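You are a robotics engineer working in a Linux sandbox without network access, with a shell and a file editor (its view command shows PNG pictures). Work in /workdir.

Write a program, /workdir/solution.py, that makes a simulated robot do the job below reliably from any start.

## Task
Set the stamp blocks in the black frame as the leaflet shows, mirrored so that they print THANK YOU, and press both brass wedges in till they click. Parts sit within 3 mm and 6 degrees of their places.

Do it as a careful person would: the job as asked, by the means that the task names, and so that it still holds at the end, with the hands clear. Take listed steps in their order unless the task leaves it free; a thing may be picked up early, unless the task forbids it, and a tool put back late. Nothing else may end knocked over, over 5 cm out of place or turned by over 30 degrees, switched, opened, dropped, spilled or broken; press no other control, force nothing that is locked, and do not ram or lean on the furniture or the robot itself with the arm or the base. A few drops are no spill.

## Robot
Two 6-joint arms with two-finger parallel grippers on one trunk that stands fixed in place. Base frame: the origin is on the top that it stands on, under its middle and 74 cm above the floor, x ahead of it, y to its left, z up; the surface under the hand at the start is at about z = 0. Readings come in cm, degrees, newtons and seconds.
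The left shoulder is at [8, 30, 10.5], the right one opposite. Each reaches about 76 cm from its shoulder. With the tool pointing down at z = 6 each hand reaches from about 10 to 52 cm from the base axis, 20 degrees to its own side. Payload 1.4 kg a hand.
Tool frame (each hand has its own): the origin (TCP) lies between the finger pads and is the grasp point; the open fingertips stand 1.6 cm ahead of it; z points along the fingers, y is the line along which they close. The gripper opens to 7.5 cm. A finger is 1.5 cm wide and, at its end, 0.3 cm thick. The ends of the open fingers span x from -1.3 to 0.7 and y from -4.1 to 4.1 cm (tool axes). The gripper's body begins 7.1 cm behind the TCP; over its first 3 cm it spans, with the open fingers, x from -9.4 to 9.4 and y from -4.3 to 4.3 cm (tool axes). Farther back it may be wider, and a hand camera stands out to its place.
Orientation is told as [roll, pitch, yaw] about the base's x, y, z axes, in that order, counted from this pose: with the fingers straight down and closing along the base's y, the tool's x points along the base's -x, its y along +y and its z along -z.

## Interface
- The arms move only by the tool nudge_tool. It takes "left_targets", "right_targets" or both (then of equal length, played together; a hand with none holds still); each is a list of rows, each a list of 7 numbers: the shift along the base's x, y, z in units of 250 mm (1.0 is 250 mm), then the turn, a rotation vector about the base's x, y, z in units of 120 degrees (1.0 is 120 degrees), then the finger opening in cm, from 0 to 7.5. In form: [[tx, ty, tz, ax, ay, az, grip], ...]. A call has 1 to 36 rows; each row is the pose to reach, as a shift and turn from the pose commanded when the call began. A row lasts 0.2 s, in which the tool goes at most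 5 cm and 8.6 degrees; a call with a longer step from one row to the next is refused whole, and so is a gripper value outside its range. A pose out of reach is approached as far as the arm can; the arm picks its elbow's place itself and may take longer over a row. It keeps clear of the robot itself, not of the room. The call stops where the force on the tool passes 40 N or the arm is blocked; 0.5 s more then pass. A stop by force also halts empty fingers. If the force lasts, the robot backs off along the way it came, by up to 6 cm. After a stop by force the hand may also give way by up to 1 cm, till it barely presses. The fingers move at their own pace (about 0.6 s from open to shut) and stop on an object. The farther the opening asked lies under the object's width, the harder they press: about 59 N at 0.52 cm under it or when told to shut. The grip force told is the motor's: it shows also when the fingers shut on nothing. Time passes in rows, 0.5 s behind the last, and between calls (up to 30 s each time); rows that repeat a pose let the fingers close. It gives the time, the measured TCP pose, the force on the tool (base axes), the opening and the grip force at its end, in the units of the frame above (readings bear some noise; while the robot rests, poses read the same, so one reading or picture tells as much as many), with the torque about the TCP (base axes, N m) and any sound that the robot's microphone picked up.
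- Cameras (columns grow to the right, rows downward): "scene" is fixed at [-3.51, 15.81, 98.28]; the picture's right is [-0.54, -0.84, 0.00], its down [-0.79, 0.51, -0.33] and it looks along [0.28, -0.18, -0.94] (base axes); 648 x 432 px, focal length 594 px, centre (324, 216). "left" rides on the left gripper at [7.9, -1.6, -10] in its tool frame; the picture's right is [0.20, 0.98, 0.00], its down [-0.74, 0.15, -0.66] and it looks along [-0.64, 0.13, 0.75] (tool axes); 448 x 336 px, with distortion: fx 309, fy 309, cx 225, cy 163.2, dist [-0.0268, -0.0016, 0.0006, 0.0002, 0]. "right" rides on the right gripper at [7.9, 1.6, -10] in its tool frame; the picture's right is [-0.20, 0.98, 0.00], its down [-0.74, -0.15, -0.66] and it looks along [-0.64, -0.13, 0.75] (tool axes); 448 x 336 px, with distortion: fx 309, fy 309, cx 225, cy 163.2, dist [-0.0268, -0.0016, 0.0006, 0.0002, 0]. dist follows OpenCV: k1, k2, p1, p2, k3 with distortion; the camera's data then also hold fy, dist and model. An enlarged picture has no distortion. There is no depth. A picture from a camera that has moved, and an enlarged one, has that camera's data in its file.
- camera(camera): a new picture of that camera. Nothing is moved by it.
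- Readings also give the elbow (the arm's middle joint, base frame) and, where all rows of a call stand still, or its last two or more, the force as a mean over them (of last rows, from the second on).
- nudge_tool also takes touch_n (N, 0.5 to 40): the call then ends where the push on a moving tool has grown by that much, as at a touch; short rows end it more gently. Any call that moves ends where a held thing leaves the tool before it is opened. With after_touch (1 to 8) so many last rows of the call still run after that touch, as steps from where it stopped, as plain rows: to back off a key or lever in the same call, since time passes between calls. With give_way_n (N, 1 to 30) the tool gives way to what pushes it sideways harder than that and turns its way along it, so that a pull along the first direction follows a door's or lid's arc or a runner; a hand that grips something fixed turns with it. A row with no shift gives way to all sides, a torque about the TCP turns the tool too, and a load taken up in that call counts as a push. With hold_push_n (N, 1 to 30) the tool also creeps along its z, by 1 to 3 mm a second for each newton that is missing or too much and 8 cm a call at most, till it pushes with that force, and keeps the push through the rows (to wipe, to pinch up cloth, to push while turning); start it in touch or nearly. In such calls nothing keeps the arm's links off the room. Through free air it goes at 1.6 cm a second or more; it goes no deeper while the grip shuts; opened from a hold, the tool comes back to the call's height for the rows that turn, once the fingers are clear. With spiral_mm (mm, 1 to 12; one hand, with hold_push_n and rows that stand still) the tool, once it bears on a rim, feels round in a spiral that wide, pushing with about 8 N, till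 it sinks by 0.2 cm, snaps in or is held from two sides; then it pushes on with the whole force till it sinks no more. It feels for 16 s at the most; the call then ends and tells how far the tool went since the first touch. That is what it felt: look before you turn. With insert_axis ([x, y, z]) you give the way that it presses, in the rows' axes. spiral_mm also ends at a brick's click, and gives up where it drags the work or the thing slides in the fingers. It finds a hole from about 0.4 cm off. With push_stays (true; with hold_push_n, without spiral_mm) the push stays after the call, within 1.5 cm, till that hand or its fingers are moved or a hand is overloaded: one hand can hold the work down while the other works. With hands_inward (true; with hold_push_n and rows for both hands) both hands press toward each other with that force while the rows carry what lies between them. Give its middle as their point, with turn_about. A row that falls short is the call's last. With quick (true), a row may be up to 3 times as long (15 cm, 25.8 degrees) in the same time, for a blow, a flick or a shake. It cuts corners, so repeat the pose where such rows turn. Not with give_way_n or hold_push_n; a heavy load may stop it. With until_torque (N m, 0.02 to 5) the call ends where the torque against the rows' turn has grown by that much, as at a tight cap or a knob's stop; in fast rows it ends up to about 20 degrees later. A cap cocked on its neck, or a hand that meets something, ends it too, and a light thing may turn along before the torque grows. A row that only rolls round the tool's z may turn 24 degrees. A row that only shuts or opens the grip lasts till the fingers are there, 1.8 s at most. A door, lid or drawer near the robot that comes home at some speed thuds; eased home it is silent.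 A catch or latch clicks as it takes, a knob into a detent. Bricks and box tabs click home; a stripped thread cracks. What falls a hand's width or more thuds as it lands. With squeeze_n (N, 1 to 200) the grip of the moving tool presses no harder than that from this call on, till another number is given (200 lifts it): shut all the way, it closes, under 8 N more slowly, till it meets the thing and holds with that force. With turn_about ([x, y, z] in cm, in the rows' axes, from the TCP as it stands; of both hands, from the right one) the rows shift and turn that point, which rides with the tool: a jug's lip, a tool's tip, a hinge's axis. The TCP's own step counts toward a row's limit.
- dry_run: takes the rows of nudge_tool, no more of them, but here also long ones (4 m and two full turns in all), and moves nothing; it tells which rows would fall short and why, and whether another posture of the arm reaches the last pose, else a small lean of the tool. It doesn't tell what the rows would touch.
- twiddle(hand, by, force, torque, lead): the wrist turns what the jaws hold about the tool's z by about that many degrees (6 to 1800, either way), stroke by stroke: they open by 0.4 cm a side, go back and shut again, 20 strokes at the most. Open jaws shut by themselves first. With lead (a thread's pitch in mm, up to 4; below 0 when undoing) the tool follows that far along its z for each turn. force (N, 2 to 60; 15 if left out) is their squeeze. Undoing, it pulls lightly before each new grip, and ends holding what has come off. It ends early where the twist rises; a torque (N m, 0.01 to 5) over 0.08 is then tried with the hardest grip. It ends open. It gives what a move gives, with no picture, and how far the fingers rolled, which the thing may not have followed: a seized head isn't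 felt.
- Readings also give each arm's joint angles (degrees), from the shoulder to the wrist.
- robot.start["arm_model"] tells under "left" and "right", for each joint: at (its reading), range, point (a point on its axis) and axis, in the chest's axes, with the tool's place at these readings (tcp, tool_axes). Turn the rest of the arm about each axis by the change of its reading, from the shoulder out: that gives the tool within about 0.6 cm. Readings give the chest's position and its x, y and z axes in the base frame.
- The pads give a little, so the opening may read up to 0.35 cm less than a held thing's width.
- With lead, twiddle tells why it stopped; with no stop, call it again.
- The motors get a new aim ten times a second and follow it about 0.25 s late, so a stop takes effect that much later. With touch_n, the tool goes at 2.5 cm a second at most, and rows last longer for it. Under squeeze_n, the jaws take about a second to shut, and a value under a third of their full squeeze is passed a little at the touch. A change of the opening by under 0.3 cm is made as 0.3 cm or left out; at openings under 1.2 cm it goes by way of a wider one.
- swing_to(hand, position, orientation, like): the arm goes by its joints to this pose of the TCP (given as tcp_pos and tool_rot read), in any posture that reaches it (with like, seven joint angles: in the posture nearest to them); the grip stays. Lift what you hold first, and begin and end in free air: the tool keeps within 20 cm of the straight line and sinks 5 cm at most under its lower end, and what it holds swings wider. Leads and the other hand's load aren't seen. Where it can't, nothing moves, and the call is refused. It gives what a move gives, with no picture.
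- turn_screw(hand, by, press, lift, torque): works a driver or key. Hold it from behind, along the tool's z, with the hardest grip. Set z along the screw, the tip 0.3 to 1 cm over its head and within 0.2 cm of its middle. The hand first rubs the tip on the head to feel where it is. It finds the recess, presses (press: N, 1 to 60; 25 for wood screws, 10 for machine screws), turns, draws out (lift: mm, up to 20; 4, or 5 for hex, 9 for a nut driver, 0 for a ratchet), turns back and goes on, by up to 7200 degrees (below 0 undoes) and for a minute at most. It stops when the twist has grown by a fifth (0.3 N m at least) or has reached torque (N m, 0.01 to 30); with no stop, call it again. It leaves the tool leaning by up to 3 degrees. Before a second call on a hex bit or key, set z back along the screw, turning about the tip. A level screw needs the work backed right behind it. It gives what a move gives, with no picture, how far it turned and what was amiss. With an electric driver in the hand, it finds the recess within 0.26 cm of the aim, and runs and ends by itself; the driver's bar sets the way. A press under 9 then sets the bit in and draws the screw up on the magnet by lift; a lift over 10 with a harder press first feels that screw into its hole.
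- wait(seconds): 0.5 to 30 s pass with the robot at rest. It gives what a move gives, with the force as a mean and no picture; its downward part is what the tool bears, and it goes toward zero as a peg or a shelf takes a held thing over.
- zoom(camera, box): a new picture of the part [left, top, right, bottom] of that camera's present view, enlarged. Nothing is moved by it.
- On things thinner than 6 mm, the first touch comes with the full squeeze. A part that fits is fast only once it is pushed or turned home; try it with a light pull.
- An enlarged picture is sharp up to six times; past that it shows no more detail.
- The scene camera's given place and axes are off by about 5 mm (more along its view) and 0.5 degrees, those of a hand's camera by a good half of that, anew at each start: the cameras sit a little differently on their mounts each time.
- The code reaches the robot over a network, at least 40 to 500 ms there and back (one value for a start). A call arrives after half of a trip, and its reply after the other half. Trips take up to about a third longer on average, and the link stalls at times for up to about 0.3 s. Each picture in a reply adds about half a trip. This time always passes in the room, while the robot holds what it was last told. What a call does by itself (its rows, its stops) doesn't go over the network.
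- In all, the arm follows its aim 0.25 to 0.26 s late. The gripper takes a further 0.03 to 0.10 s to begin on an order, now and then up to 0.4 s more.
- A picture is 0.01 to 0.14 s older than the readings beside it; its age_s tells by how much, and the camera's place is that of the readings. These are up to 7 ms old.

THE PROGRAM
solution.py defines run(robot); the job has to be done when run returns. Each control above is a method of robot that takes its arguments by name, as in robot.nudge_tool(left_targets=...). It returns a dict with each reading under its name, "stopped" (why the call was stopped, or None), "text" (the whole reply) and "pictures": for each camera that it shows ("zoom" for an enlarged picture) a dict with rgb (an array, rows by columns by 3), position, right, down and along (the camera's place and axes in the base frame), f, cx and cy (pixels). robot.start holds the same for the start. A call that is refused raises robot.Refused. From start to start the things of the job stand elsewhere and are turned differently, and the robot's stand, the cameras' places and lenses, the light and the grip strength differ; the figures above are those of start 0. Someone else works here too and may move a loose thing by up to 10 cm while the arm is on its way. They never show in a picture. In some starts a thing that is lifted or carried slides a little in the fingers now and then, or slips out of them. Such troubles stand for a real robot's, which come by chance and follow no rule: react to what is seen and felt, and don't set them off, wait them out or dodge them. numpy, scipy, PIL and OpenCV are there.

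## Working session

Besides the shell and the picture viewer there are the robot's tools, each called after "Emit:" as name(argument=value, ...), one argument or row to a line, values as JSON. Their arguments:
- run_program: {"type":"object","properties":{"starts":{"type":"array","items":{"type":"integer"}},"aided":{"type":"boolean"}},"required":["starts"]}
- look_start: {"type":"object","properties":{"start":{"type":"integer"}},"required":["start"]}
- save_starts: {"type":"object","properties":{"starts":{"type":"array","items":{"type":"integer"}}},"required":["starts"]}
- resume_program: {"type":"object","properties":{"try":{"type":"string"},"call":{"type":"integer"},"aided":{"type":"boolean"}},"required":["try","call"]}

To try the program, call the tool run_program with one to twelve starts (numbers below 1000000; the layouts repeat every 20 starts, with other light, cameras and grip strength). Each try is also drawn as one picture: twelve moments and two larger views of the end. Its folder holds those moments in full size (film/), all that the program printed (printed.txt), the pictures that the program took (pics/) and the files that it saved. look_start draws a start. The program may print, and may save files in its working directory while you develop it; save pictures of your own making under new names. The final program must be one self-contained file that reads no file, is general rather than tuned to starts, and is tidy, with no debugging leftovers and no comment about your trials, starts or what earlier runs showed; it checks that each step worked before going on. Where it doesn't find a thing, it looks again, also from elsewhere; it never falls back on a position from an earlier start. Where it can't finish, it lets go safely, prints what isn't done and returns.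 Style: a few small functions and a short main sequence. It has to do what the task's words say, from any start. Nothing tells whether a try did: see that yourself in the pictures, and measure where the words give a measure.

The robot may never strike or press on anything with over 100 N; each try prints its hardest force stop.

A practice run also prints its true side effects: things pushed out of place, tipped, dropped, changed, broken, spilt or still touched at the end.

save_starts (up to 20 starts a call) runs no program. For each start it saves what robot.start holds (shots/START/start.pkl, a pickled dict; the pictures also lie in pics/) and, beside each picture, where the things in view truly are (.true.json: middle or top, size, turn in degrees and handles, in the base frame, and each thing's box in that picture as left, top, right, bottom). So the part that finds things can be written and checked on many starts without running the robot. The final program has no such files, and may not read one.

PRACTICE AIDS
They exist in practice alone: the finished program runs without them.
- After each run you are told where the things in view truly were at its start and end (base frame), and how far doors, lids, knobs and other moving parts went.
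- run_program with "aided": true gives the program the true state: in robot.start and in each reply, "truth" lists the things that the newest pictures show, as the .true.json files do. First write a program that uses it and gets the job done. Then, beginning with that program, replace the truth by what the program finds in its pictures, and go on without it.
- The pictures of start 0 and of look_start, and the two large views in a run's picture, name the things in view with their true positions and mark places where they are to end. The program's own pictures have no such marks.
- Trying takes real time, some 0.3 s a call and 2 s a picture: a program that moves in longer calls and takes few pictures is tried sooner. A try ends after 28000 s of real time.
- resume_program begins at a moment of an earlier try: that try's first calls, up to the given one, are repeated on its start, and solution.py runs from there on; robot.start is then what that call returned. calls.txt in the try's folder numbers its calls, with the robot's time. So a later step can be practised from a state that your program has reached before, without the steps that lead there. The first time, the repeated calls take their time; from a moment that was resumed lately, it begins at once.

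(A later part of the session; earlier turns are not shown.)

```bash
cd /workdir && cat dev/src/a_head.py dev/src/b_kin.py dev/src/c_view.py
```

```text
"""Sets the stamp blocks and the two wedges in the frame, in the leaflet's order.

The grid on the craft mat tells where a hand's camera truly is, and so calibrates the arms as they
work. Parts are measured by fitting boxes to their edges. A planner finds the grips, with stops on
the mat where a part has to be stood up, turned round or passed to the other hand.
Lengths are in cm, angles in degrees; poses are 4 x 4 matrices, often stacked.
"""
import cv2
import numpy as np
from scipy import ndimage
from scipy.spatial.transform import Rotation

X, Y, Z = np.eye(3)
norm = np.linalg.norm
inv = np.linalg.inv


class Trouble(Exception):
    """A step did not work out."""


# ---------------------------------------------------------------- poses

def pose(place=(0, 0, 0), axes=np.eye(3)):
    place = np.asarray(place, float)
    out = np.zeros(np.broadcast_shapes(place.shape[:-1], axes.shape[:-2]) + (4, 4))
    out[..., :3, :3], out[..., :3, 3], out[..., 3, 3] = axes, place, 1
    return out


def turn(axis, degrees=1.0):
    vectors = np.radians(np.asarray(degrees, float))[..., None] * axis
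    return pose(axes=Rotation.from_rotvec(vectors.reshape(-1, 3)).as_matrix().reshape(vectors.shape + (3,)))


def stepped(frames, step):
    """The poses shifted by step[:3] and turned about their own origin by the vector step[3:]."""
    return pose(frames[..., :3, 3] + step[..., :3], (turn(step[..., 3:]) @ frames)[..., :3, :3])


def between(first, second):
    """The step that leads from the first pose to the second."""
    axes = second[..., :3, :3] @ np.swapaxes(first[..., :3, :3], -1, -2)
    vectors = Rotation.from_matrix(axes.reshape(-1, 3, 3)).as_rotvec(degrees=True)
    return np.concatenate([second[..., :3, 3] - first[..., :3, 3], vectors.reshape(axes.shape[:-1])], -1)


def carried(frames, points):
    return points @ np.swapaxes(frames[..., :3, :3], -1, -2) + frames[..., None, :3, 3]


def unit(vectors):
    return vectors / np.maximum(norm(vectors, axis=-1, keepdims=True), 1e-9)


def lattice(*values):
    return np.stack(np.meshgrid(*values, indexing='ij'), -1).reshape(-1, len(values))


# ---------------------------------------------------------------- the arms' build

DOWN = turn(Y, 180)
SHOULDER = np.array([2.0, 0, 10.5])
UPPER_ARM, FOREARM, FOREARM_BEND, WRIST = 26.4, 25.22, 13.76, 7.4
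TCP = np.array([4.39, 0, 16.63])
LOWEST = np.array([-140, -88, 2, -88, -88, -118])
HIGHEST = np.array([140, 118, 175, 88, 88, 118])


def forward(joints):
    """Tool pose and the poses of the six joints, seen from the arm's foot."""
    swing, shoulder, elbow, wrist, roll, spin = np.moveaxis(joints, -1, 0)
    links = [turn(Z, swing)]
    for offset, axis, angle in ((SHOULDER, Y, shoulder), (UPPER_ARM * Z, Y, elbow - FOREARM_BEND),
                                (FOREARM * Z, Y, wrist + FOREARM_BEND - 180), (-WRIST * Z, X, roll), (0 * Z, Z, spin)):
        links.append(links[-1] @ pose(offset) @ turn(axis, angle))
    return links[-1] @ DOWN @ pose(TCP), np.stack(links, -3)


def backward(tool):
    """Joint angles for tool poses seen from the arm's foot; not a number where it is too far."""
    centre = tool[..., :3, 3] - tool[..., :3, :3] @ TCP
    swing = np.degrees(np.arctan2(centre[..., 1], centre[..., 0]))
    axes = turn(Z, -swing) @ tool @ DOWN
    pitch = np.arctan2(axes[..., 0, 2], axes[..., 2, 2])
    out = norm(centre[..., :2], axis=-1) + WRIST * np.sin(pitch) - SHOULDER[0]
    up = centre[..., 2] + WRIST * np.cos(pitch) - SHOULDER[2]
    cosine = (out ** 2 + up ** 2 - UPPER_ARM ** 2 - FOREARM ** 2) / (2 * UPPER_ARM * FOREARM)
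    bend = np.arccos(np.where(np.abs(cosine) < 1, cosine, np.nan))
    shoulder = np.arctan2(out, up) - np.arctan2(FOREARM * np.sin(bend), UPPER_ARM + FOREARM * np.cos(bend))
    shoulder, elbow = np.degrees(shoulder), np.degrees(bend) + FOREARM_BEND
    roll = np.degrees(np.arcsin(np.clip(-axes[..., 1, 2], -1, 1)))
    spin = np.degrees(np.arctan2(axes[..., 1, 0], axes[..., 1, 1]))
    return np.stack([swing, shoulder, elbow, np.degrees(pitch) + 180 - shoulder - elbow, roll, spin], -1)


def joint_room(joints):
    """Degrees left to the nearest end of a joint's range."""
    return np.nan_to_num(np.minimum(joints - LOWEST, HIGHEST - joints).min(-1), nan=-90)


class Calibration:
    """A Kalman filter for what parts an arm's readings from the truth.

    Its state has six numbers each for: the foot's pose, the camera's mount, and per joint the
    offset, the sag under the hand's weight, the play taken up by that weight, the play taken up
    by the last move, and a rest that is forgotten as the joint moves on.
    """
    MEAN = np.array([[0, 0, -.3, 0, -.8, 0], [0] * 6, [0] * 6, [0, .012, .006, .03, .035, 0],
                     [0, 0, 0, .05, .07, .04], [-.1, -.02, 0, 0, -.04, -.03], [0] * 6])
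    SPREAD = np.array([[1.5, 1.5, .4, .5, .5, 1], [.25] * 6, [.8, .5, .6, 2.5, 2.5, 3.5], [0, .008, .008, .01, .012, 0],
                       [0, 0, 0, .06, .06, .1], [.05, .04, .04, .04, .05, .08], [.07, .05, .07, .1, .1, .15]])

    def __init__(self, foot, mount):
        self.foot, self.mount = foot, mount
        self.state = self.MEAN.copy()
        self.covariance = np.diag(self.SPREAD.ravel() ** 2)
        self.joints, self.heading = np.zeros(6), np.zeros(6)

    def heading_for(self, joints):
        return np.clip(self.heading + (joints - self.joints) / .4, -1, 1)

    def moved(self, joints):
        keep = np.ones((7, 6))
        keep[6] = np.exp(-np.abs(joints - self.joints) / 25 - norm(joints - self.joints) / 100)
        self.state *= keep
        self.covariance = self.covariance * np.outer(keep, keep) + np.diag(((1 - keep ** 2) * self.SPREAD ** 2).ravel())
        self.joints, self.heading = joints, self.heading_for(joints)

    def errors(self, joints, state):
        tool, links = forward(joints)
        weight = carried(tool, np.array([[-3.8, 0, -11]]))
        axes = (links[..., :3, :3] @ np.array([Z, Y, Y, Y, X, Z])[..., None])[..., 0]
        lever = -np.cross(axes, weight - links[..., :3, 3])[..., 2]
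        terms = np.stack(np.broadcast_arrays(1.0, lever, np.tanh(lever / .2), self.heading_for(joints), 1.0), -2)
        return (state[..., 2:, :] * terms).sum(-2)

    def tool(self, joints, state=None):
        """Where the tool truly is at these joint readings."""
        state = self.state if state is None else state
        return stepped(self.foot, state[..., 0, :]) @ forward(joints + self.errors(joints, state))[0]

    def camera(self, joints, state=None):
        state = self.state if state is None else state
        return self.tool(joints, state) @ stepped(self.mount, state[..., 1, :])

    def joints_for(self, tool, rough=False):
        """The joint readings at which the tool truly has these poses."""
        joints = backward(inv(stepped(self.foot, self.state[0])) @ tool)
        near = joints - self.state[2]
        return near if rough else joints - self.errors(np.nan_to_num(near), self.state)

    def slopes(self, state):
        camera = self.camera(self.joints, state)
        nudged = self.camera(self.joints, state + 1e-4 * np.eye(42).reshape(42, 7, 6))
        return camera, between(camera, nudged).T / 1e-4

    def doubt(self):
        """Covariance of the camera's pose."""
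        slopes = self.slopes(self.state)[1]
        return slopes @ self.covariance @ slopes.T

    def learn(self, seen, noise):
        """Takes in a measured camera pose, unless it is too far from the expected one."""
        state = self.state
        for _ in range(3):
            camera, slopes = self.slopes(state)
            surprise = between(camera, seen) + slopes @ (state - self.state).ravel()
            weights = inv(slopes @ self.covariance @ slopes.T + noise)
            gain = self.covariance @ slopes.T @ weights
            state = self.state + (gain @ surprise).reshape(7, 6)
        if surprise @ weights @ surprise > 80:
            return False
        self.state, self.covariance = state, self.covariance - gain @ slopes @ self.covariance
        return True


# ---------------------------------------------------------------- pictures

MAT = np.array([24, 12, .6])
GRID = np.array([22, 10])


class View:
    """A picture, with its camera's pose and lens, and what in it is hidden by the fingers."""

    def __init__(self, picture):
        self.rgb = picture['rgb']
        self.focal, self.centre = picture['f'], np.array([picture['cx'], picture['cy']])
        axes = np.stack([picture[name] for name in ('right', 'down', 'along')], 1)
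        self.pose = pose(picture['position'], Rotation.from_matrix(axes).as_matrix())
        self.size = np.array(self.rgb.shape[1::-1])
        self.free = np.ones(self.rgb.shape[:2], np.uint8)
        self.shade = np.log(self.rgb.astype(np.float32) + 10)
        self.tones = self.shade @ np.float32([[.4, .7, .7], [.4, 0, -.7], [.2, -.7, 0]])
        self.warmth = cv2.GaussianBlur(self.shade[..., 0] - self.shade[..., 2], (0, 0), 1.2)
        self.on_mat = cv2.erode((self.warmth < -.22).astype(np.float32), np.ones((5, 5)))

    @property
    def eye(self):
        return self.pose[:3, 3]

    def pixels(self, points):
        local = (points - self.eye) @ self.pose[:3, :3]
        return local[..., :2] / np.maximum(local[..., 2:], .1) * self.focal + self.centre

    def rays(self, pixels):
        return np.concatenate([(pixels - self.centre) / self.focal, np.ones(pixels.shape[:-1] + (1,))], -1)

    def ground(self, pixels, height):
        rays = self.rays(pixels) @ self.pose[:3, :3].T
        return self.eye + rays * (height - self.eye[2]) / np.minimum(rays[..., 2:], -1e-3)

    def shows(self, points):
        return sample(self.free, self.pixels(points)) > 0

    def colours(self):
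        """Masks of the mat's blue, of wood and brass, and of what has no colour."""
        mat, warm = self.warmth < -.22, self.warmth > .29
        return [mask & (self.free > 0) for mask in (mat, warm, ~mat & ~warm)]


def sample(image, pixels):
    """The image's values at these pixels; zero outside."""
    flat = np.clip(pixels, -9, 9999).reshape(-1, 2).astype(np.float32)
    padded = np.concatenate([flat, np.zeros((-len(flat) % 512 + 512, 2), np.float32)]).reshape(-1, 512, 2)
    values = cv2.remap(image, padded, None, cv2.INTER_LINEAR)
    return values.reshape((-1,) + image.shape[2:])[:len(flat)].reshape(pixels.shape[:-1] + image.shape[2:])


def find_pattern(votes, pattern, middle, reach, turns):
    """The level pose near middle at which a pattern of (x, y, half x, half y, weight) gathers most votes."""
    step, best = .25, (-np.inf, None)
    xs, ys = (np.arange(-side, side + .01, step) for side in reach)
    for angle in turns:
        frame = middle @ turn(Z, angle)
        points = carried(frame, lattice(xs, ys, [0]))
        above = votes(points).reshape(len(xs), len(ys)).astype(np.float32)
        score = sum(weight * ndimage.shift(cv2.boxFilter(above, -1, (int(2 * hy / step) | 1, int(2 * hx / step) | 1),
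                                                         normalize=False, borderType=cv2.BORDER_CONSTANT),
                                           (-x / step, -y / step), order=0) for x, y, hx, hy, weight in pattern)
        if score.max() > best[0]:
            best = score.max(), pose(points[score.argmax()], frame[:3, :3])
    return best[1]


def find_mat(view):
    """The pose of the mat's upper face, with x along its long side, to the robot's right."""
    blue, warm, _ = view.colours()
    image = blue.astype(np.float32) - warm
    pattern = [(0, 0, *MAT[:2], 2), (0, 0, *MAT[:2] + 2, -1)]
    found = pose([28, 0, MAT[2]]) @ turn(Z, -90)
    for reach, turns in (((50, 32), np.arange(-40, 41, 4)), ((30, 18), np.arange(-3, 3.1, .5))):
        found = find_pattern(lambda points: sample(image, view.pixels(points)), pattern, found, reach, turns)
    return found


def grid_marks(view):
    """Rays to points on the mat's light lines, the planes through those lines, and their strength."""
    grey, inside = view.shade[..., :2].mean(-1), view.on_mat * view.free > 0
    gx, gy, gxx, gxy, gyy = (ndimage.gaussian_filter(grey, 1.1, order=order, truncate=5)
                             for order in ((0, 1), (1, 0), (0, 2), (1, 1), (2, 0)))
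    ridge = np.maximum(-gxx - gyy, 0) * inside
    angle = np.arctan2(*(cv2.GaussianBlur(term * ridge, (0, 0), 1.5) for term in (-2 * gxy, gyy - gxx))) / 2
    nx, ny = np.cos(angle), np.sin(angle)
    strength = -(gxx * nx * nx + 2 * gxy * nx * ny + gyy * ny * ny)
    offset = (gx * nx + gy * ny) / np.maximum(strength, 1e-6)
    on = inside & (strength > .006) & (np.abs(offset) < .55) & (np.abs(gxx + gyy + strength) < .3 * strength)
    rays = view.rays(np.argwhere(on)[:, ::-1] + np.c_[nx[on], ny[on]] * offset[on][:, None])
    return rays, unit(np.cross(rays, np.c_[-ny[on], nx[on], 0 * nx[on]])), strength[on]


def square_up(camera, planes, weights):
    """Turns the camera till the lines run along the mat's axes; tells which axis each line crosses."""
    start = camera
    for scale in (.15, .1, .06, .05, .05, .05):
        normals = planes @ camera[:3, :3].T
        runs = np.abs(normals[:, :2]).argmin(1)
        errors, slopes = (normals * np.eye(3)[runs]).sum(1), np.cross(normals, np.eye(3)[runs])
        trust, hold = weights / (1 + (errors / scale) ** 2) ** 2, .01 * weights.sum()
        step = np.linalg.solve(slopes.T * trust @ slopes + hold * np.eye(3),
                               -slopes.T @ (trust * errors) - hold * np.radians(between(start, camera)[3:]))
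        camera = stepped(camera, np.r_[0, 0, 0, np.degrees(step)])
    return camera, np.eye(3)[1 - runs], np.abs(errors) < .15


def fit_grid(camera, rays, across, weights):
    """Moves the camera till the marks lie on whole centimetres, from a good patch outward."""
    flat = rays @ camera[:3, :3].T
    flat = flat / -flat[:, 2:]
    apart = norm(flat - flat[::len(flat) // 40, None], axis=2) * camera[2, 3]
    apart = apart[((apart < 3) * weights @ across[:, :2]).min(1).argmax()]
    heights = camera[2, 3] + np.arange(-3, 3, .1)
    waves = np.exp(2j * np.pi * heights[:, None] * (flat * across).sum(1) - (apart / 3) ** 2) * weights @ across[:, :2]
    best = np.abs(waves).sum(1).argmax()
    shift = (.5 - np.angle(waves[best]) / 2 / np.pi - camera[:2, 3]) % 1 - .5
    camera = pose([*camera[:2, 3] + shift, heights[best]], camera[:3, :3])
    for scale, reach in zip((.25, .15, .15, .15, .15, .15, .15, .12, .1, .07, .05, .04, .04),
                            (3, 3, 4, 5.5, 7, 9, 12, 16, 25, 99, 99, 99, 99)):
        ways = rays @ camera[:3, :3].T
        depths = camera[2, 3] / -ways[:, 2]
        marks = camera[:3, 3] + ways * depths[:, None]
        errors = ((marks * across).sum(1) + .5) % 1 - .5
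        pulls = across - Z * (ways * across).sum(1, keepdims=True) / ways[:, 2:]
        slopes = np.c_[pulls, np.radians(np.cross(marks - camera[:3, 3], pulls))]
        trust = weights * (apart < reach) / (depths * norm(pulls, axis=1) * (1 + (errors / scale) ** 2)) ** 2
        firmness = slopes.T * trust @ slopes + 5e-6 * (trust.sum() + 1e-9) * np.eye(6)
        camera = stepped(camera, -np.linalg.solve(firmness, slopes.T @ (trust * errors)))
    good = np.abs(errors) < .06
    return camera, marks, good, inv(firmness) * trust.sum() * .0025 ** 2


def locate_camera(view, mat, doubt):
    """The camera's pose and its covariance by the mat's grid, or None where that isn't clear."""
    expected = inv(mat) @ view.pose
    rays, planes, strength = grid_marks(view)
    steep = (unit(rays) @ view.pose[2, :3]).clip(None, 0) ** 2 * view.focal / expected[2, 3] > 6
    if steep.sum() < 300:
        return None
    rays, strength = rays[steep], strength[steep]
    camera, across, straight = square_up(expected, planes[steep], strength.clip(0, .04))
    if straight.sum() < 250:
        return None
    rays, across, strength = rays[straight], across[straight], strength[straight]
    camera, marks, good, spread = fit_grid(camera, rays, across, strength.clip(0, .04))
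    if good.mean() < .7:
        return None

    # Which line is which follows from the bold fifth lines, the mat's rim and the expected pose.
    marks, across = marks[good], across[good]
    boldness = np.log(strength[good] * norm(marks - camera[:3, 3], axis=1))
    blue, warm = ((view.rays(np.argwhere(mask[::5, ::5])[:, ::-1] * 5.0) @ camera[:3, :3].T) for mask in view.colours()[:2])
    blue, warm = (camera[:2, 3] + (ways[:, :2] * camera[2, 3] / -ways[:, 2:])[ways[:, 2] < -.4] for ways in (blue, warm))
    shifts = lattice(np.arange(-5, 6), np.arange(-5, 6))[:, None]
    bold = np.round(((marks[:, :2] + shifts + GRID) * across[:, :2]).sum(-1)) % 5 == 0
    strays = ((np.abs(blue + shifts) > MAT[:2] + .2).any(-1).sum(1) + (np.abs(warm + shifts) < MAT[:2] - .2).all(-1).sum(1) / 3
              + (np.abs(marks[:, :2] + shifts) > GRID + .2).any(-1).sum(1) / 3)
    cameras = mat @ pose(shifts[:, 0] @ np.eye(3)[:2]) @ camera
    off = between(view.pose, cameras)[:, :2]
    score = (150 * (bold * (boldness - boldness.mean())).mean(1) - strays / 8
             - 5 * np.log(1 + (off @ inv(doubt[:2, :2] + .02 * np.eye(2)) * off).sum(1) / 8))
    if np.diff(np.sort(score)[-2:])[0] < 4:
        return None
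    axes = np.kron(np.eye(2), mat[:3, :3])
    return cameras[score.argmax()], axes @ spread @ axes.T + np.diag([.015] * 3 + [.05] * 3) ** 2
```

```bash
cd /workdir && cat dev/src/d_parts.py
```

```text
# ---------------------------------------------------------------- shapes and their edges

class Shape:
    """Short pieces of a thing's rounded edges, from rows of (start, end, one face's normal, the other's)."""

    def __init__(self, half, radius, edges):
        self.half, self.radius = np.array(half), radius
        self.corners = lattice(*[(-1, 1)] * 3) * self.half
        pieces = []
        for start, end, first, second in edges:
            length = norm(end - start) - .3
            count = max(0, int(np.ceil(length / .55)))
            tangent, inward = unit(end - start), -(first + second) / (1 + first @ second)
            pieces += [(start + tangent * (.15 + length * (k + .5) / count) + radius * inward,
                        tangent * length / count / 2, first, second) for k in range(count)]
        self.middles, self.halves, self.first, self.second = np.swapaxes(pieces, 0, 1)

    def edges(self, frames, eye):
        """Middles, half lengths and weights of the pieces as this eye sees them; hidden ones weigh nothing."""
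        toward = unit(carried(inv(frames), eye[None]) - self.middles)
        facing = np.stack([(toward * self.first).sum(-1), (toward * self.second).sum(-1)])
        ridge, rim = unit(self.first + self.second), unit(np.cross(self.halves, toward))
        outward = np.where(facing.min(0)[..., None] > 0, ridge, rim * np.sign((rim * ridge).sum(-1, keepdims=True)))
        weights = np.where(facing.min(0) > 0, (facing.min(0) * 3).clip(0, .6), facing.max(0) > 0)
        return (carried(frames, self.middles + self.radius * outward), self.halves @ np.swapaxes(frames[..., :3, :3], -1, -2),
                weights * norm(np.cross(self.halves, toward), axis=-1))


def loop(points, normal):
    """The edges round a face whose corners are given counterclockwise."""
    return [(start, end, normal, unit(np.cross(end - start, normal))) for start, end in zip(points, np.roll(points, -1, 0))]


def rectangle(x, y, z, half_x, half_y):
    return np.array([(x + half_x * a, y + half_y * b, z) for a, b in ((1, 1), (-1, 1), (-1, -1), (1, -1))])


def prism(side, half_y, radius):
    """A part with this outline in x and z."""
    outline = np.array([(x, 0, z) for x, z in side])
    front, back = loop(outline - half_y * Y, -Y), loop(outline[::-1] + half_y * Y, Y)
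    ribs = [(edge[0], edge[0] + 2 * half_y * Y, edge[3], before[3]) for edge, before in zip(front, front[-1:] + front)]
    return Shape(outline.max(0) + half_y * Y, radius, front + back + ribs)


BLOCK = prism([(.8, -1.2), (.8, 1.2), (-.8, 1.2), (-.8, -1.2)], 1, .09)
WEDGE = prism([(.5, -1.15), (.65, -.99), (.65, 1.15), (-.65, 1.15), (-.65, -.48), (-.32, -1.15)], .99, .05)
FLIPS = np.array([turn(X, 0), turn(Z, 180), turn(X, 180), turn(Y, 180)])
RIM = 80
RESTS = np.array([turn(X, 0), turn(Y, 90), turn(X, 90)])


def edge_steps(view, points, halves, reach):
    """How sharply the picture changes across edge pieces, from 0 to 1, at offsets up to reach."""
    pixels = view.pixels(points)
    along = view.pixels(points + halves) - pixels
    normals = unit(along) @ [[0, 1], [-1, 0]]
    scale = view.focal / norm(points - view.eye, axis=1).mean()
    offsets = np.arange(-int(reach * scale + 10), int(reach * scale + 11))
    spots = pixels[:, None, None] + normals[:, None, None] * offsets[:, None, None] + along[:, None, None] * np.linspace(-1, 1, 13)[:, None]
    slopes = ndimage.gaussian_filter1d(sample(view.tones, spots).mean(2), 1.3, axis=1, order=1)
    steps = norm(slopes - ndimage.median_filter(slopes, (1, 17, 1), mode='mirror'), axis=-1)
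    steps *= (1 - sample(view.on_mat, spots[:, :, 6])) * sample(view.free, spots).min(2)
    return normals, offsets / scale, steps / (steps + 3 * np.median(steps) + .004)


def fit(view, shape, start, spread, reach=.25, hiders=()):
    """The pose near start, within its covariance, that lays the shape's edges on the picture's.

    Also gives how far the picture bears it out (above zero if at all), and its share that is in view.
    """
    found, firmness = start, inv(spread)
    for window in np.geomspace(reach, .035, 6):
        points, halves, weights = shape.edges(found, view.eye)
        shown = (weights > 0) & view.shows(points + halves) & view.shows(points - halves) & ~hidden(points, view.eye, hiders)
        share = weights[shown].sum() / weights.sum()
        if shown.sum() < 6:
            return start, -1, share
        points, halves, weights = points[shown], halves[shown], weights[shown]
        normals, offsets, steps = edge_steps(view, points, halves, 2 * window)
        peaks = (steps[:, 1:-1] >= steps[:, :-2]) & (steps[:, 1:-1] > steps[:, 2:])
        merits = peaks * steps[:, 1:-1] * np.exp(-(offsets[1:-1] / (window + .02)) ** 2 / 2)
        rows, best = np.arange(len(points)), merits.argmax(1)
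        before, peak, after = (steps[rows, best + k] for k in range(3))
        errors = offsets[best + 1] + (offsets[1] - offsets[0]) * (after - before) / 2 / np.maximum(2 * peak - before - after, 1e-6)
        pulls = unit(np.cross(halves, points - view.eye))
        pulls *= np.sign(((view.pixels(points + .01 * pulls) - view.pixels(points)) * normals).sum(1))[:, None]
        slopes = np.c_[pulls, np.radians(np.cross(points - found[:3, 3], pulls))]
        trust, step = weights * merits.max(1) ** 2 / .015 ** 2, np.zeros(6)
        for _ in range(3):
            robust = trust / (1 + ((errors - slopes @ step) / (window / 2)) ** 2)
            step = np.linalg.solve(slopes.T * robust @ slopes + firmness, slopes.T @ (robust * errors) - firmness @ between(start, found))
        found = stepped(found, step)
    return found, weights @ (merits.max(1) - .5), share


def hidden(points, eye, boxes):
    """Which points lie behind one of the boxes, or nearly so."""
    out = np.zeros(len(points), bool)
    for frame, half in boxes:
        start, ends = carried(inv(frame), eye[None]), carried(inv(frame), points)
        cuts = (np.array([-1, 1])[:, None, None] * half - start) / (ends - start + 1e-9)
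        out |= cuts.min(0).max(1) < cuts.max(0).min(1).clip(None, .995)
    return out


def edge_maps(view, scale):
    """For twelve directions, how well each pixel of the picture, shrunk by scale, fits an edge."""
    shrunk = [cv2.resize(image, None, fx=scale, fy=scale, interpolation=cv2.INTER_AREA)
              for image in (view.tones, view.on_mat, view.free * np.float32(1))]
    sharp = cv2.GaussianBlur(shrunk[0], (0, 0), .6) - .7 * cv2.GaussianBlur(shrunk[0], (0, 0), 3)
    gx, gy = (cv2.Sobel(sharp, cv2.CV_32F, *order) / 8 for order in ((1, 0), (0, 1)))
    xx, xy, yy = ((a * b).sum(-1) for a, b in ((gx, gx), (gx, gy), (gy, gy)))
    size, angle = np.sqrt(xx + yy), np.arctan2(2 * xy, xx - yy) / 2
    free = cv2.erode(shrunk[2], np.ones((3, 3))) > .9
    size = size / (size + 2 * np.median(size) + .006) * (1 - shrunk[1]) * free
    maps = np.array([(size * (np.cos(angle - way) ** 12 - .1) - .15) * free
                     for way in np.radians(np.arange(0, 180, 15, dtype=np.float32))])
    maps = ndimage.gaussian_filter(ndimage.maximum_filter(maps, (1, 2, 2)), (0, .6, .6))
    return np.pad(maps, ((0, 0), (RIM, RIM), (RIM, RIM)))


def guesses(view, maps, scale, shape, turns, place, reach):
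    """The three best poses, by the picture's edges, within reach of a place and turned as one of turns."""
    span = int(reach * scale * view.focal / norm(place - view.eye))
    frames = pose(place) @ turns
    points, halves, weights = shape.edges(frames, view.eye)
    pixels = view.pixels(points)
    along = view.pixels(points + halves) - pixels
    ways = np.round(np.degrees(np.arctan2(along[..., 0], -along[..., 1])) / 15).astype(int) % 12
    corners = np.clip(np.round(pixels * scale).astype(int) + RIM - span, 0, np.array(maps.shape[:0:-1]) - 2 * span - 1)
    windows = np.lib.stride_tricks.sliding_window_view(maps, (2 * span + 1,) * 2, (1, 2))
    scores = np.array([np.tensordot(w[w > 0], windows[way[w > 0], at[w > 0, 1], at[w > 0, 0]], 1)
                       for w, way, at in zip(weights, ways, corners)])
    merits, out = scores.max((1, 2)), []
    for _ in range(3):
        best = merits.argmax()
        shift = (np.unravel_index(scores[best].argmax(), scores.shape[1:])[::-1] - np.array(span)) / scale
        out.append((merits[best], pose(view.ground(view.pixels(place) + shift, place[2]), turns[best, :3, :3])))
        merits[np.abs(np.einsum('ij,nik->njk', turns[best, :3, :3], turns[:, :3, :3])).diagonal(0, 1, 2).min(1) > .95] = -99
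    return out


# ---------------------------------------------------------------- the parts

ROWS = (('K', 'N', 'A', 'H', 'T', 'wedge'), ('flower', 'U', 'O', 'Y', 'heart', 'wedge'))
STROKES = {  # as they print, in tenths of a millimetre
    'K': [(-52, 77, -52, -77), (45, 77, -40, -10), (48, -77, -12, 5)],
    'N': [(-52, -77, -52, 77, -46, 77, 46, -77, 52, -77, 52, 77)],
    'A': [(-53, -77, 0, 77, 53, -77), (-30, -25, 30, -25)],
    'H': [(-50, 77, -50, -77), (50, 77, 50, -77), (-50, 3, 50, 3)],
    'T': [(-66, 66, 66, 66), (0, 66, 0, -77)],
    'U': [(-50, 77, -50, -25, -35, -55, 0, -65, 35, -55, 50, -25, 50, 77)],
    'O': [(0, 65, 30, 56, 49, 28, 53, 0, 49, -28, 30, -56, 0, -65, -30, -56, -49, -28, -53, 0, -49, 28, -30, 56, 0, 65)],
    'Y': [(-52, 77, 0, -8, 52, 77), (0, -8, 0, -77)],
    'flower': [(50, 0, 22, 13, 25, 46, 0, 26, -25, 46, -22, 13, -50, 0, -22, -13, -25, -46, 0, -26, 25, -46, 22, -13, 50, 0)],
    'heart': [(0, -42, -50, 25, -32, 47, 0, 25, 32, 47, 50, 25, 0, -42), (-28, 28, 0, -8, 28, 28)]}
NAMES = list(STROKES)
LABELLED = np.array([len(name) == 1 for name in NAMES])


def draw_signs():
    sheets = np.zeros((len(NAMES), 201, 201), np.float32)
    for sheet, strokes in zip(sheets, STROKES.values()):
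        cv2.polylines(sheet, [np.int32(stroke).reshape(-1, 2) + 100 for stroke in strokes], False, 1, 28)
    sheets[:, np.abs(np.arange(201) - 100) > 77] = sheets[:, :, np.abs(np.arange(201) - 100) > 66] = 0
    return ndimage.gaussian_filter(sheets, (0, 4, 4))


SIGNS = draw_signs()


def sign_match(view, face, scale, relief, hiders):
    """How much better each sign explains a face (x and y as the sign prints) than bare wood does."""
    spots = lattice(np.linspace(-.7, .7, 29), np.linspace(-.9, .9, 37)) * (1 if relief else 1.25)
    points = carried(face, np.c_[spots * scale, 0 * spots[:, 0]])
    toward = unit(carried(inv(face), view.eye[None])[0])
    shown = view.shows(points) & ~hidden(points + .1 * face[:3, 2], view.eye, hiders)
    if toward[2] < .15 or shown.mean() < .4:
        return np.zeros(len(NAMES))
    grey = sample(cv2.GaussianBlur(view.tones[..., 0], (0, 0), 1), view.pixels(points))[shown]
    dark = ((np.percentile(grey, 85) - grey) / .85).clip(0, 1.1)
    pixels = ((spots[shown] + np.linspace(0, relief, 5)[:, None, None] * toward[:2] / toward[2]) * 100 + 100).clip(0, 200).astype(int)
    expected = SIGNS[:, pixels[..., 1], pixels[..., 0]].max(1)
    return (dark.var() - (dark - expected).var(1)) * 10 * shown.mean() * min(1, 3 * (toward[2] - .1))


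class Part:
    """A block or a wedge, with the evidence for each way of flipping it (rows) and for each name."""

    def __init__(self, shape, frame):
        self.shape, self.pose, self.seated = shape, frame, False
        self.evidence = np.zeros((4, len(NAMES) if shape is BLOCK else 1))

    @property
    def name(self):
        return NAMES[self.evidence.max(0).argmax()] if self.shape is BLOCK else 'wedge'

    def twins(self):
        """The flips that make no difference."""
        return FLIPS[:2 if self.name == 'flower' else 1]

    def margins(self):
        """How sure its name is, and how sure the way it faces."""
        names, ways = np.sort(np.r_[self.evidence.max(0), -9]), self.evidence.max(1)
        return names[-1] - names[-2], ways[0] - ways[len(self.twins()):].max()

    def seen_at(self, view, found, hiders):
        """Takes a new pose, which may be flipped, and adds what the picture tells of signs or bevels."""
        turns = norm(between(self.pose, found @ FLIPS)[:, 3:], axis=1)
        found = found @ FLIPS[turns.argmin()]
        self.evidence *= .9 if turns.min() < 35 else 0
        self.evidence += [self.match(view, frame, hiders) for frame in found @ FLIPS]
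        best = self.evidence.max(1).argmax()
        self.pose, self.evidence = found @ FLIPS[best], self.evidence[np.arange(4) ^ best]

    def match(self, view, frame, hiders):
        if self.shape is WEDGE:
            return [fit(view, WEDGE, frame, np.diag([.1, .1, .1, 1, 1, 1]) ** 2, .1, hiders)[1]]
        return (sign_match(view, frame @ pose(1.2 * Z, np.diag([-1, 1, 1])), 1, .2, hiders)
                + sign_match(view, frame @ pose([0, -1, .585]) @ turn(X, 90), .4, 0, hiders) * LABELLED)


def resting_turns(room, place):
    """The ways a part may rest there: on each face, and near the mat's rim also leaning on that."""
    level = (turn(Z, np.arange(0, 180, 10))[:, None] @ RESTS).reshape(-1, 4, 4)
    local, leans = carried(inv(room.mat), place[None])[0, :2], [pose()]
    for axis in np.flatnonzero((np.abs(np.abs(local) - MAT[:2] - .6) < 2) & (np.abs(local) < MAT[:2] + 2.6).all()):
        leans += list(turn(np.cross(Z, room.mat[:3, axis]) * np.sign(local[axis]), [13, 26]))
    return (np.array(leans)[:, None] @ level).reshape(-1, 4, 4)


def settled(view, room, shape, found, hiders):
    """Fits a part again, now resting on what lies under it."""
    axes = found[:3, :3]
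    up = axes[:, np.abs(axes[2]).argmax()] * np.sign(axes[2, np.abs(axes[2]).argmax()])
    level = up[2] > np.cos(np.radians(6))
    if level:
        found = stepped(found, np.r_[0, 0, 0, np.degrees(np.cross(up, Z))])
    corners = carried(found, shape.corners)
    heights = room.height(corners if not level else found[:3, 3] + lattice(*[(-.4, 0, .4)] * 2, [0]))
    drop = corners[:, 2].min() - heights[np.abs(heights - corners[:, 2].min()).argmin()]
    found = pose(view.ground(view.pixels(found[:3, 3]), found[2, 3] - drop), found[:3, :3])
    return fit(view, shape, found, np.diag([1, 1, .03] + [.3 if level else 4] * 2 + [10]) ** 2, .12, hiders)


def materials(view, frame, shape):
    """The shares of brass, of glare and of anything warm inside a shape's outline."""
    points = carried(frame, lattice(*[np.linspace(-.75, .75, 5)] * 3) * shape.half)
    red, green, blue = sample(view.shade, view.pixels(points[view.shows(points)])).T
    return np.sum([green - blue > .58, green > 5.55, (red - blue > .29) | (green > 5.55)], 1) / max(len(red), 1)


def merit(view, shape, found, support, hiders):
    """How likely a fitted part is, by its edges, its colour, its sign and its leaning."""
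    brass, glare, warm = materials(view, found, shape)
    signs = [Part(BLOCK, found).match(view, frame, hiders).max() for frame in found @ FLIPS] if shape is BLOCK else []
    leaning = np.abs(found[2, :3]).max() < np.cos(np.radians(6))
    return (support + .45 * max(signs + [0]) + (shape is WEDGE) * (1.2 * brass + .4 * glare - .25)
            - .4 * leaning - 4 * max(0, .4 - warm))


def find_part(view, room, place, hiders, known=None):
    """The likeliest part near a place, as (merit, share in view, shape, pose); a known one is favoured."""
    scale = min(1, 18 * norm(place - view.eye) / view.focal)
    maps, turns, results = edge_maps(view, scale), resting_turns(room, place), []
    starts = [] if known is None else [(known.shape, known.pose, .4)]
    for shape in (BLOCK, WEDGE):
        for _, guess in guesses(view, maps, scale, shape, turns, place, 1.3):
            if shape is BLOCK or materials(view, guess, shape)[:2].sum() > .1:
                starts += [(shape, start, 0) for start in guess @ FLIPS[:4 if shape is WEDGE else 1]]
    for shape, start, favour in starts:
        found = fit(view, shape, start, np.diag([1, 1, 1, 8, 8, 8]) ** 2, .25, hiders)[0]
        found, support, share = settled(view, room, shape, found, hiders)
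        results.append((merit(view, shape, found, support, hiders), share, shape, found, favour))
    return max(results, key=lambda result: result[0] + result[4])[:4]


def spots(view, room):
    """Places in a wide picture where a part seems to lie that isn't known yet."""
    maps = edge_maps(view, 1)
    near_warm = cv2.dilate(view.colours()[1].astype(np.uint8), np.ones((5, 5)))
    lines = ndimage.gaussian_filter((maps[:, RIM:-RIM, RIM:-RIM] - .1).clip(0) * near_warm, (0, 10, 10), truncate=2.5)
    corners = lines.sum(0) - np.abs(np.tensordot(np.exp(2j * np.pi * np.arange(12) / 12), lines, 1))
    peaks = np.argwhere((corners == ndimage.maximum_filter(corners, 21)) & (corners > .004))[:, ::-1]
    out = []
    for place in view.ground(peaks, 1.4):
        if norm(place - view.eye) < 40 and all(norm((part.pose[:3, 3] - place)[:2]) > 1.5 for part in room.parts):
            turns = resting_turns(room, place)
            score, guess = max(guesses(view, maps, 1, BLOCK, turns, place, 1.3)[:1]
                               + guesses(view, maps, 1, WEDGE, turns, place, 1.3)[:1], key=lambda entry: entry[0])
            out.append((score, guess[:3, 3], materials(view, guess, BLOCK)[2], corners[tuple(view.pixels(place)[::-1].round().astype(int))]))
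    return out
```

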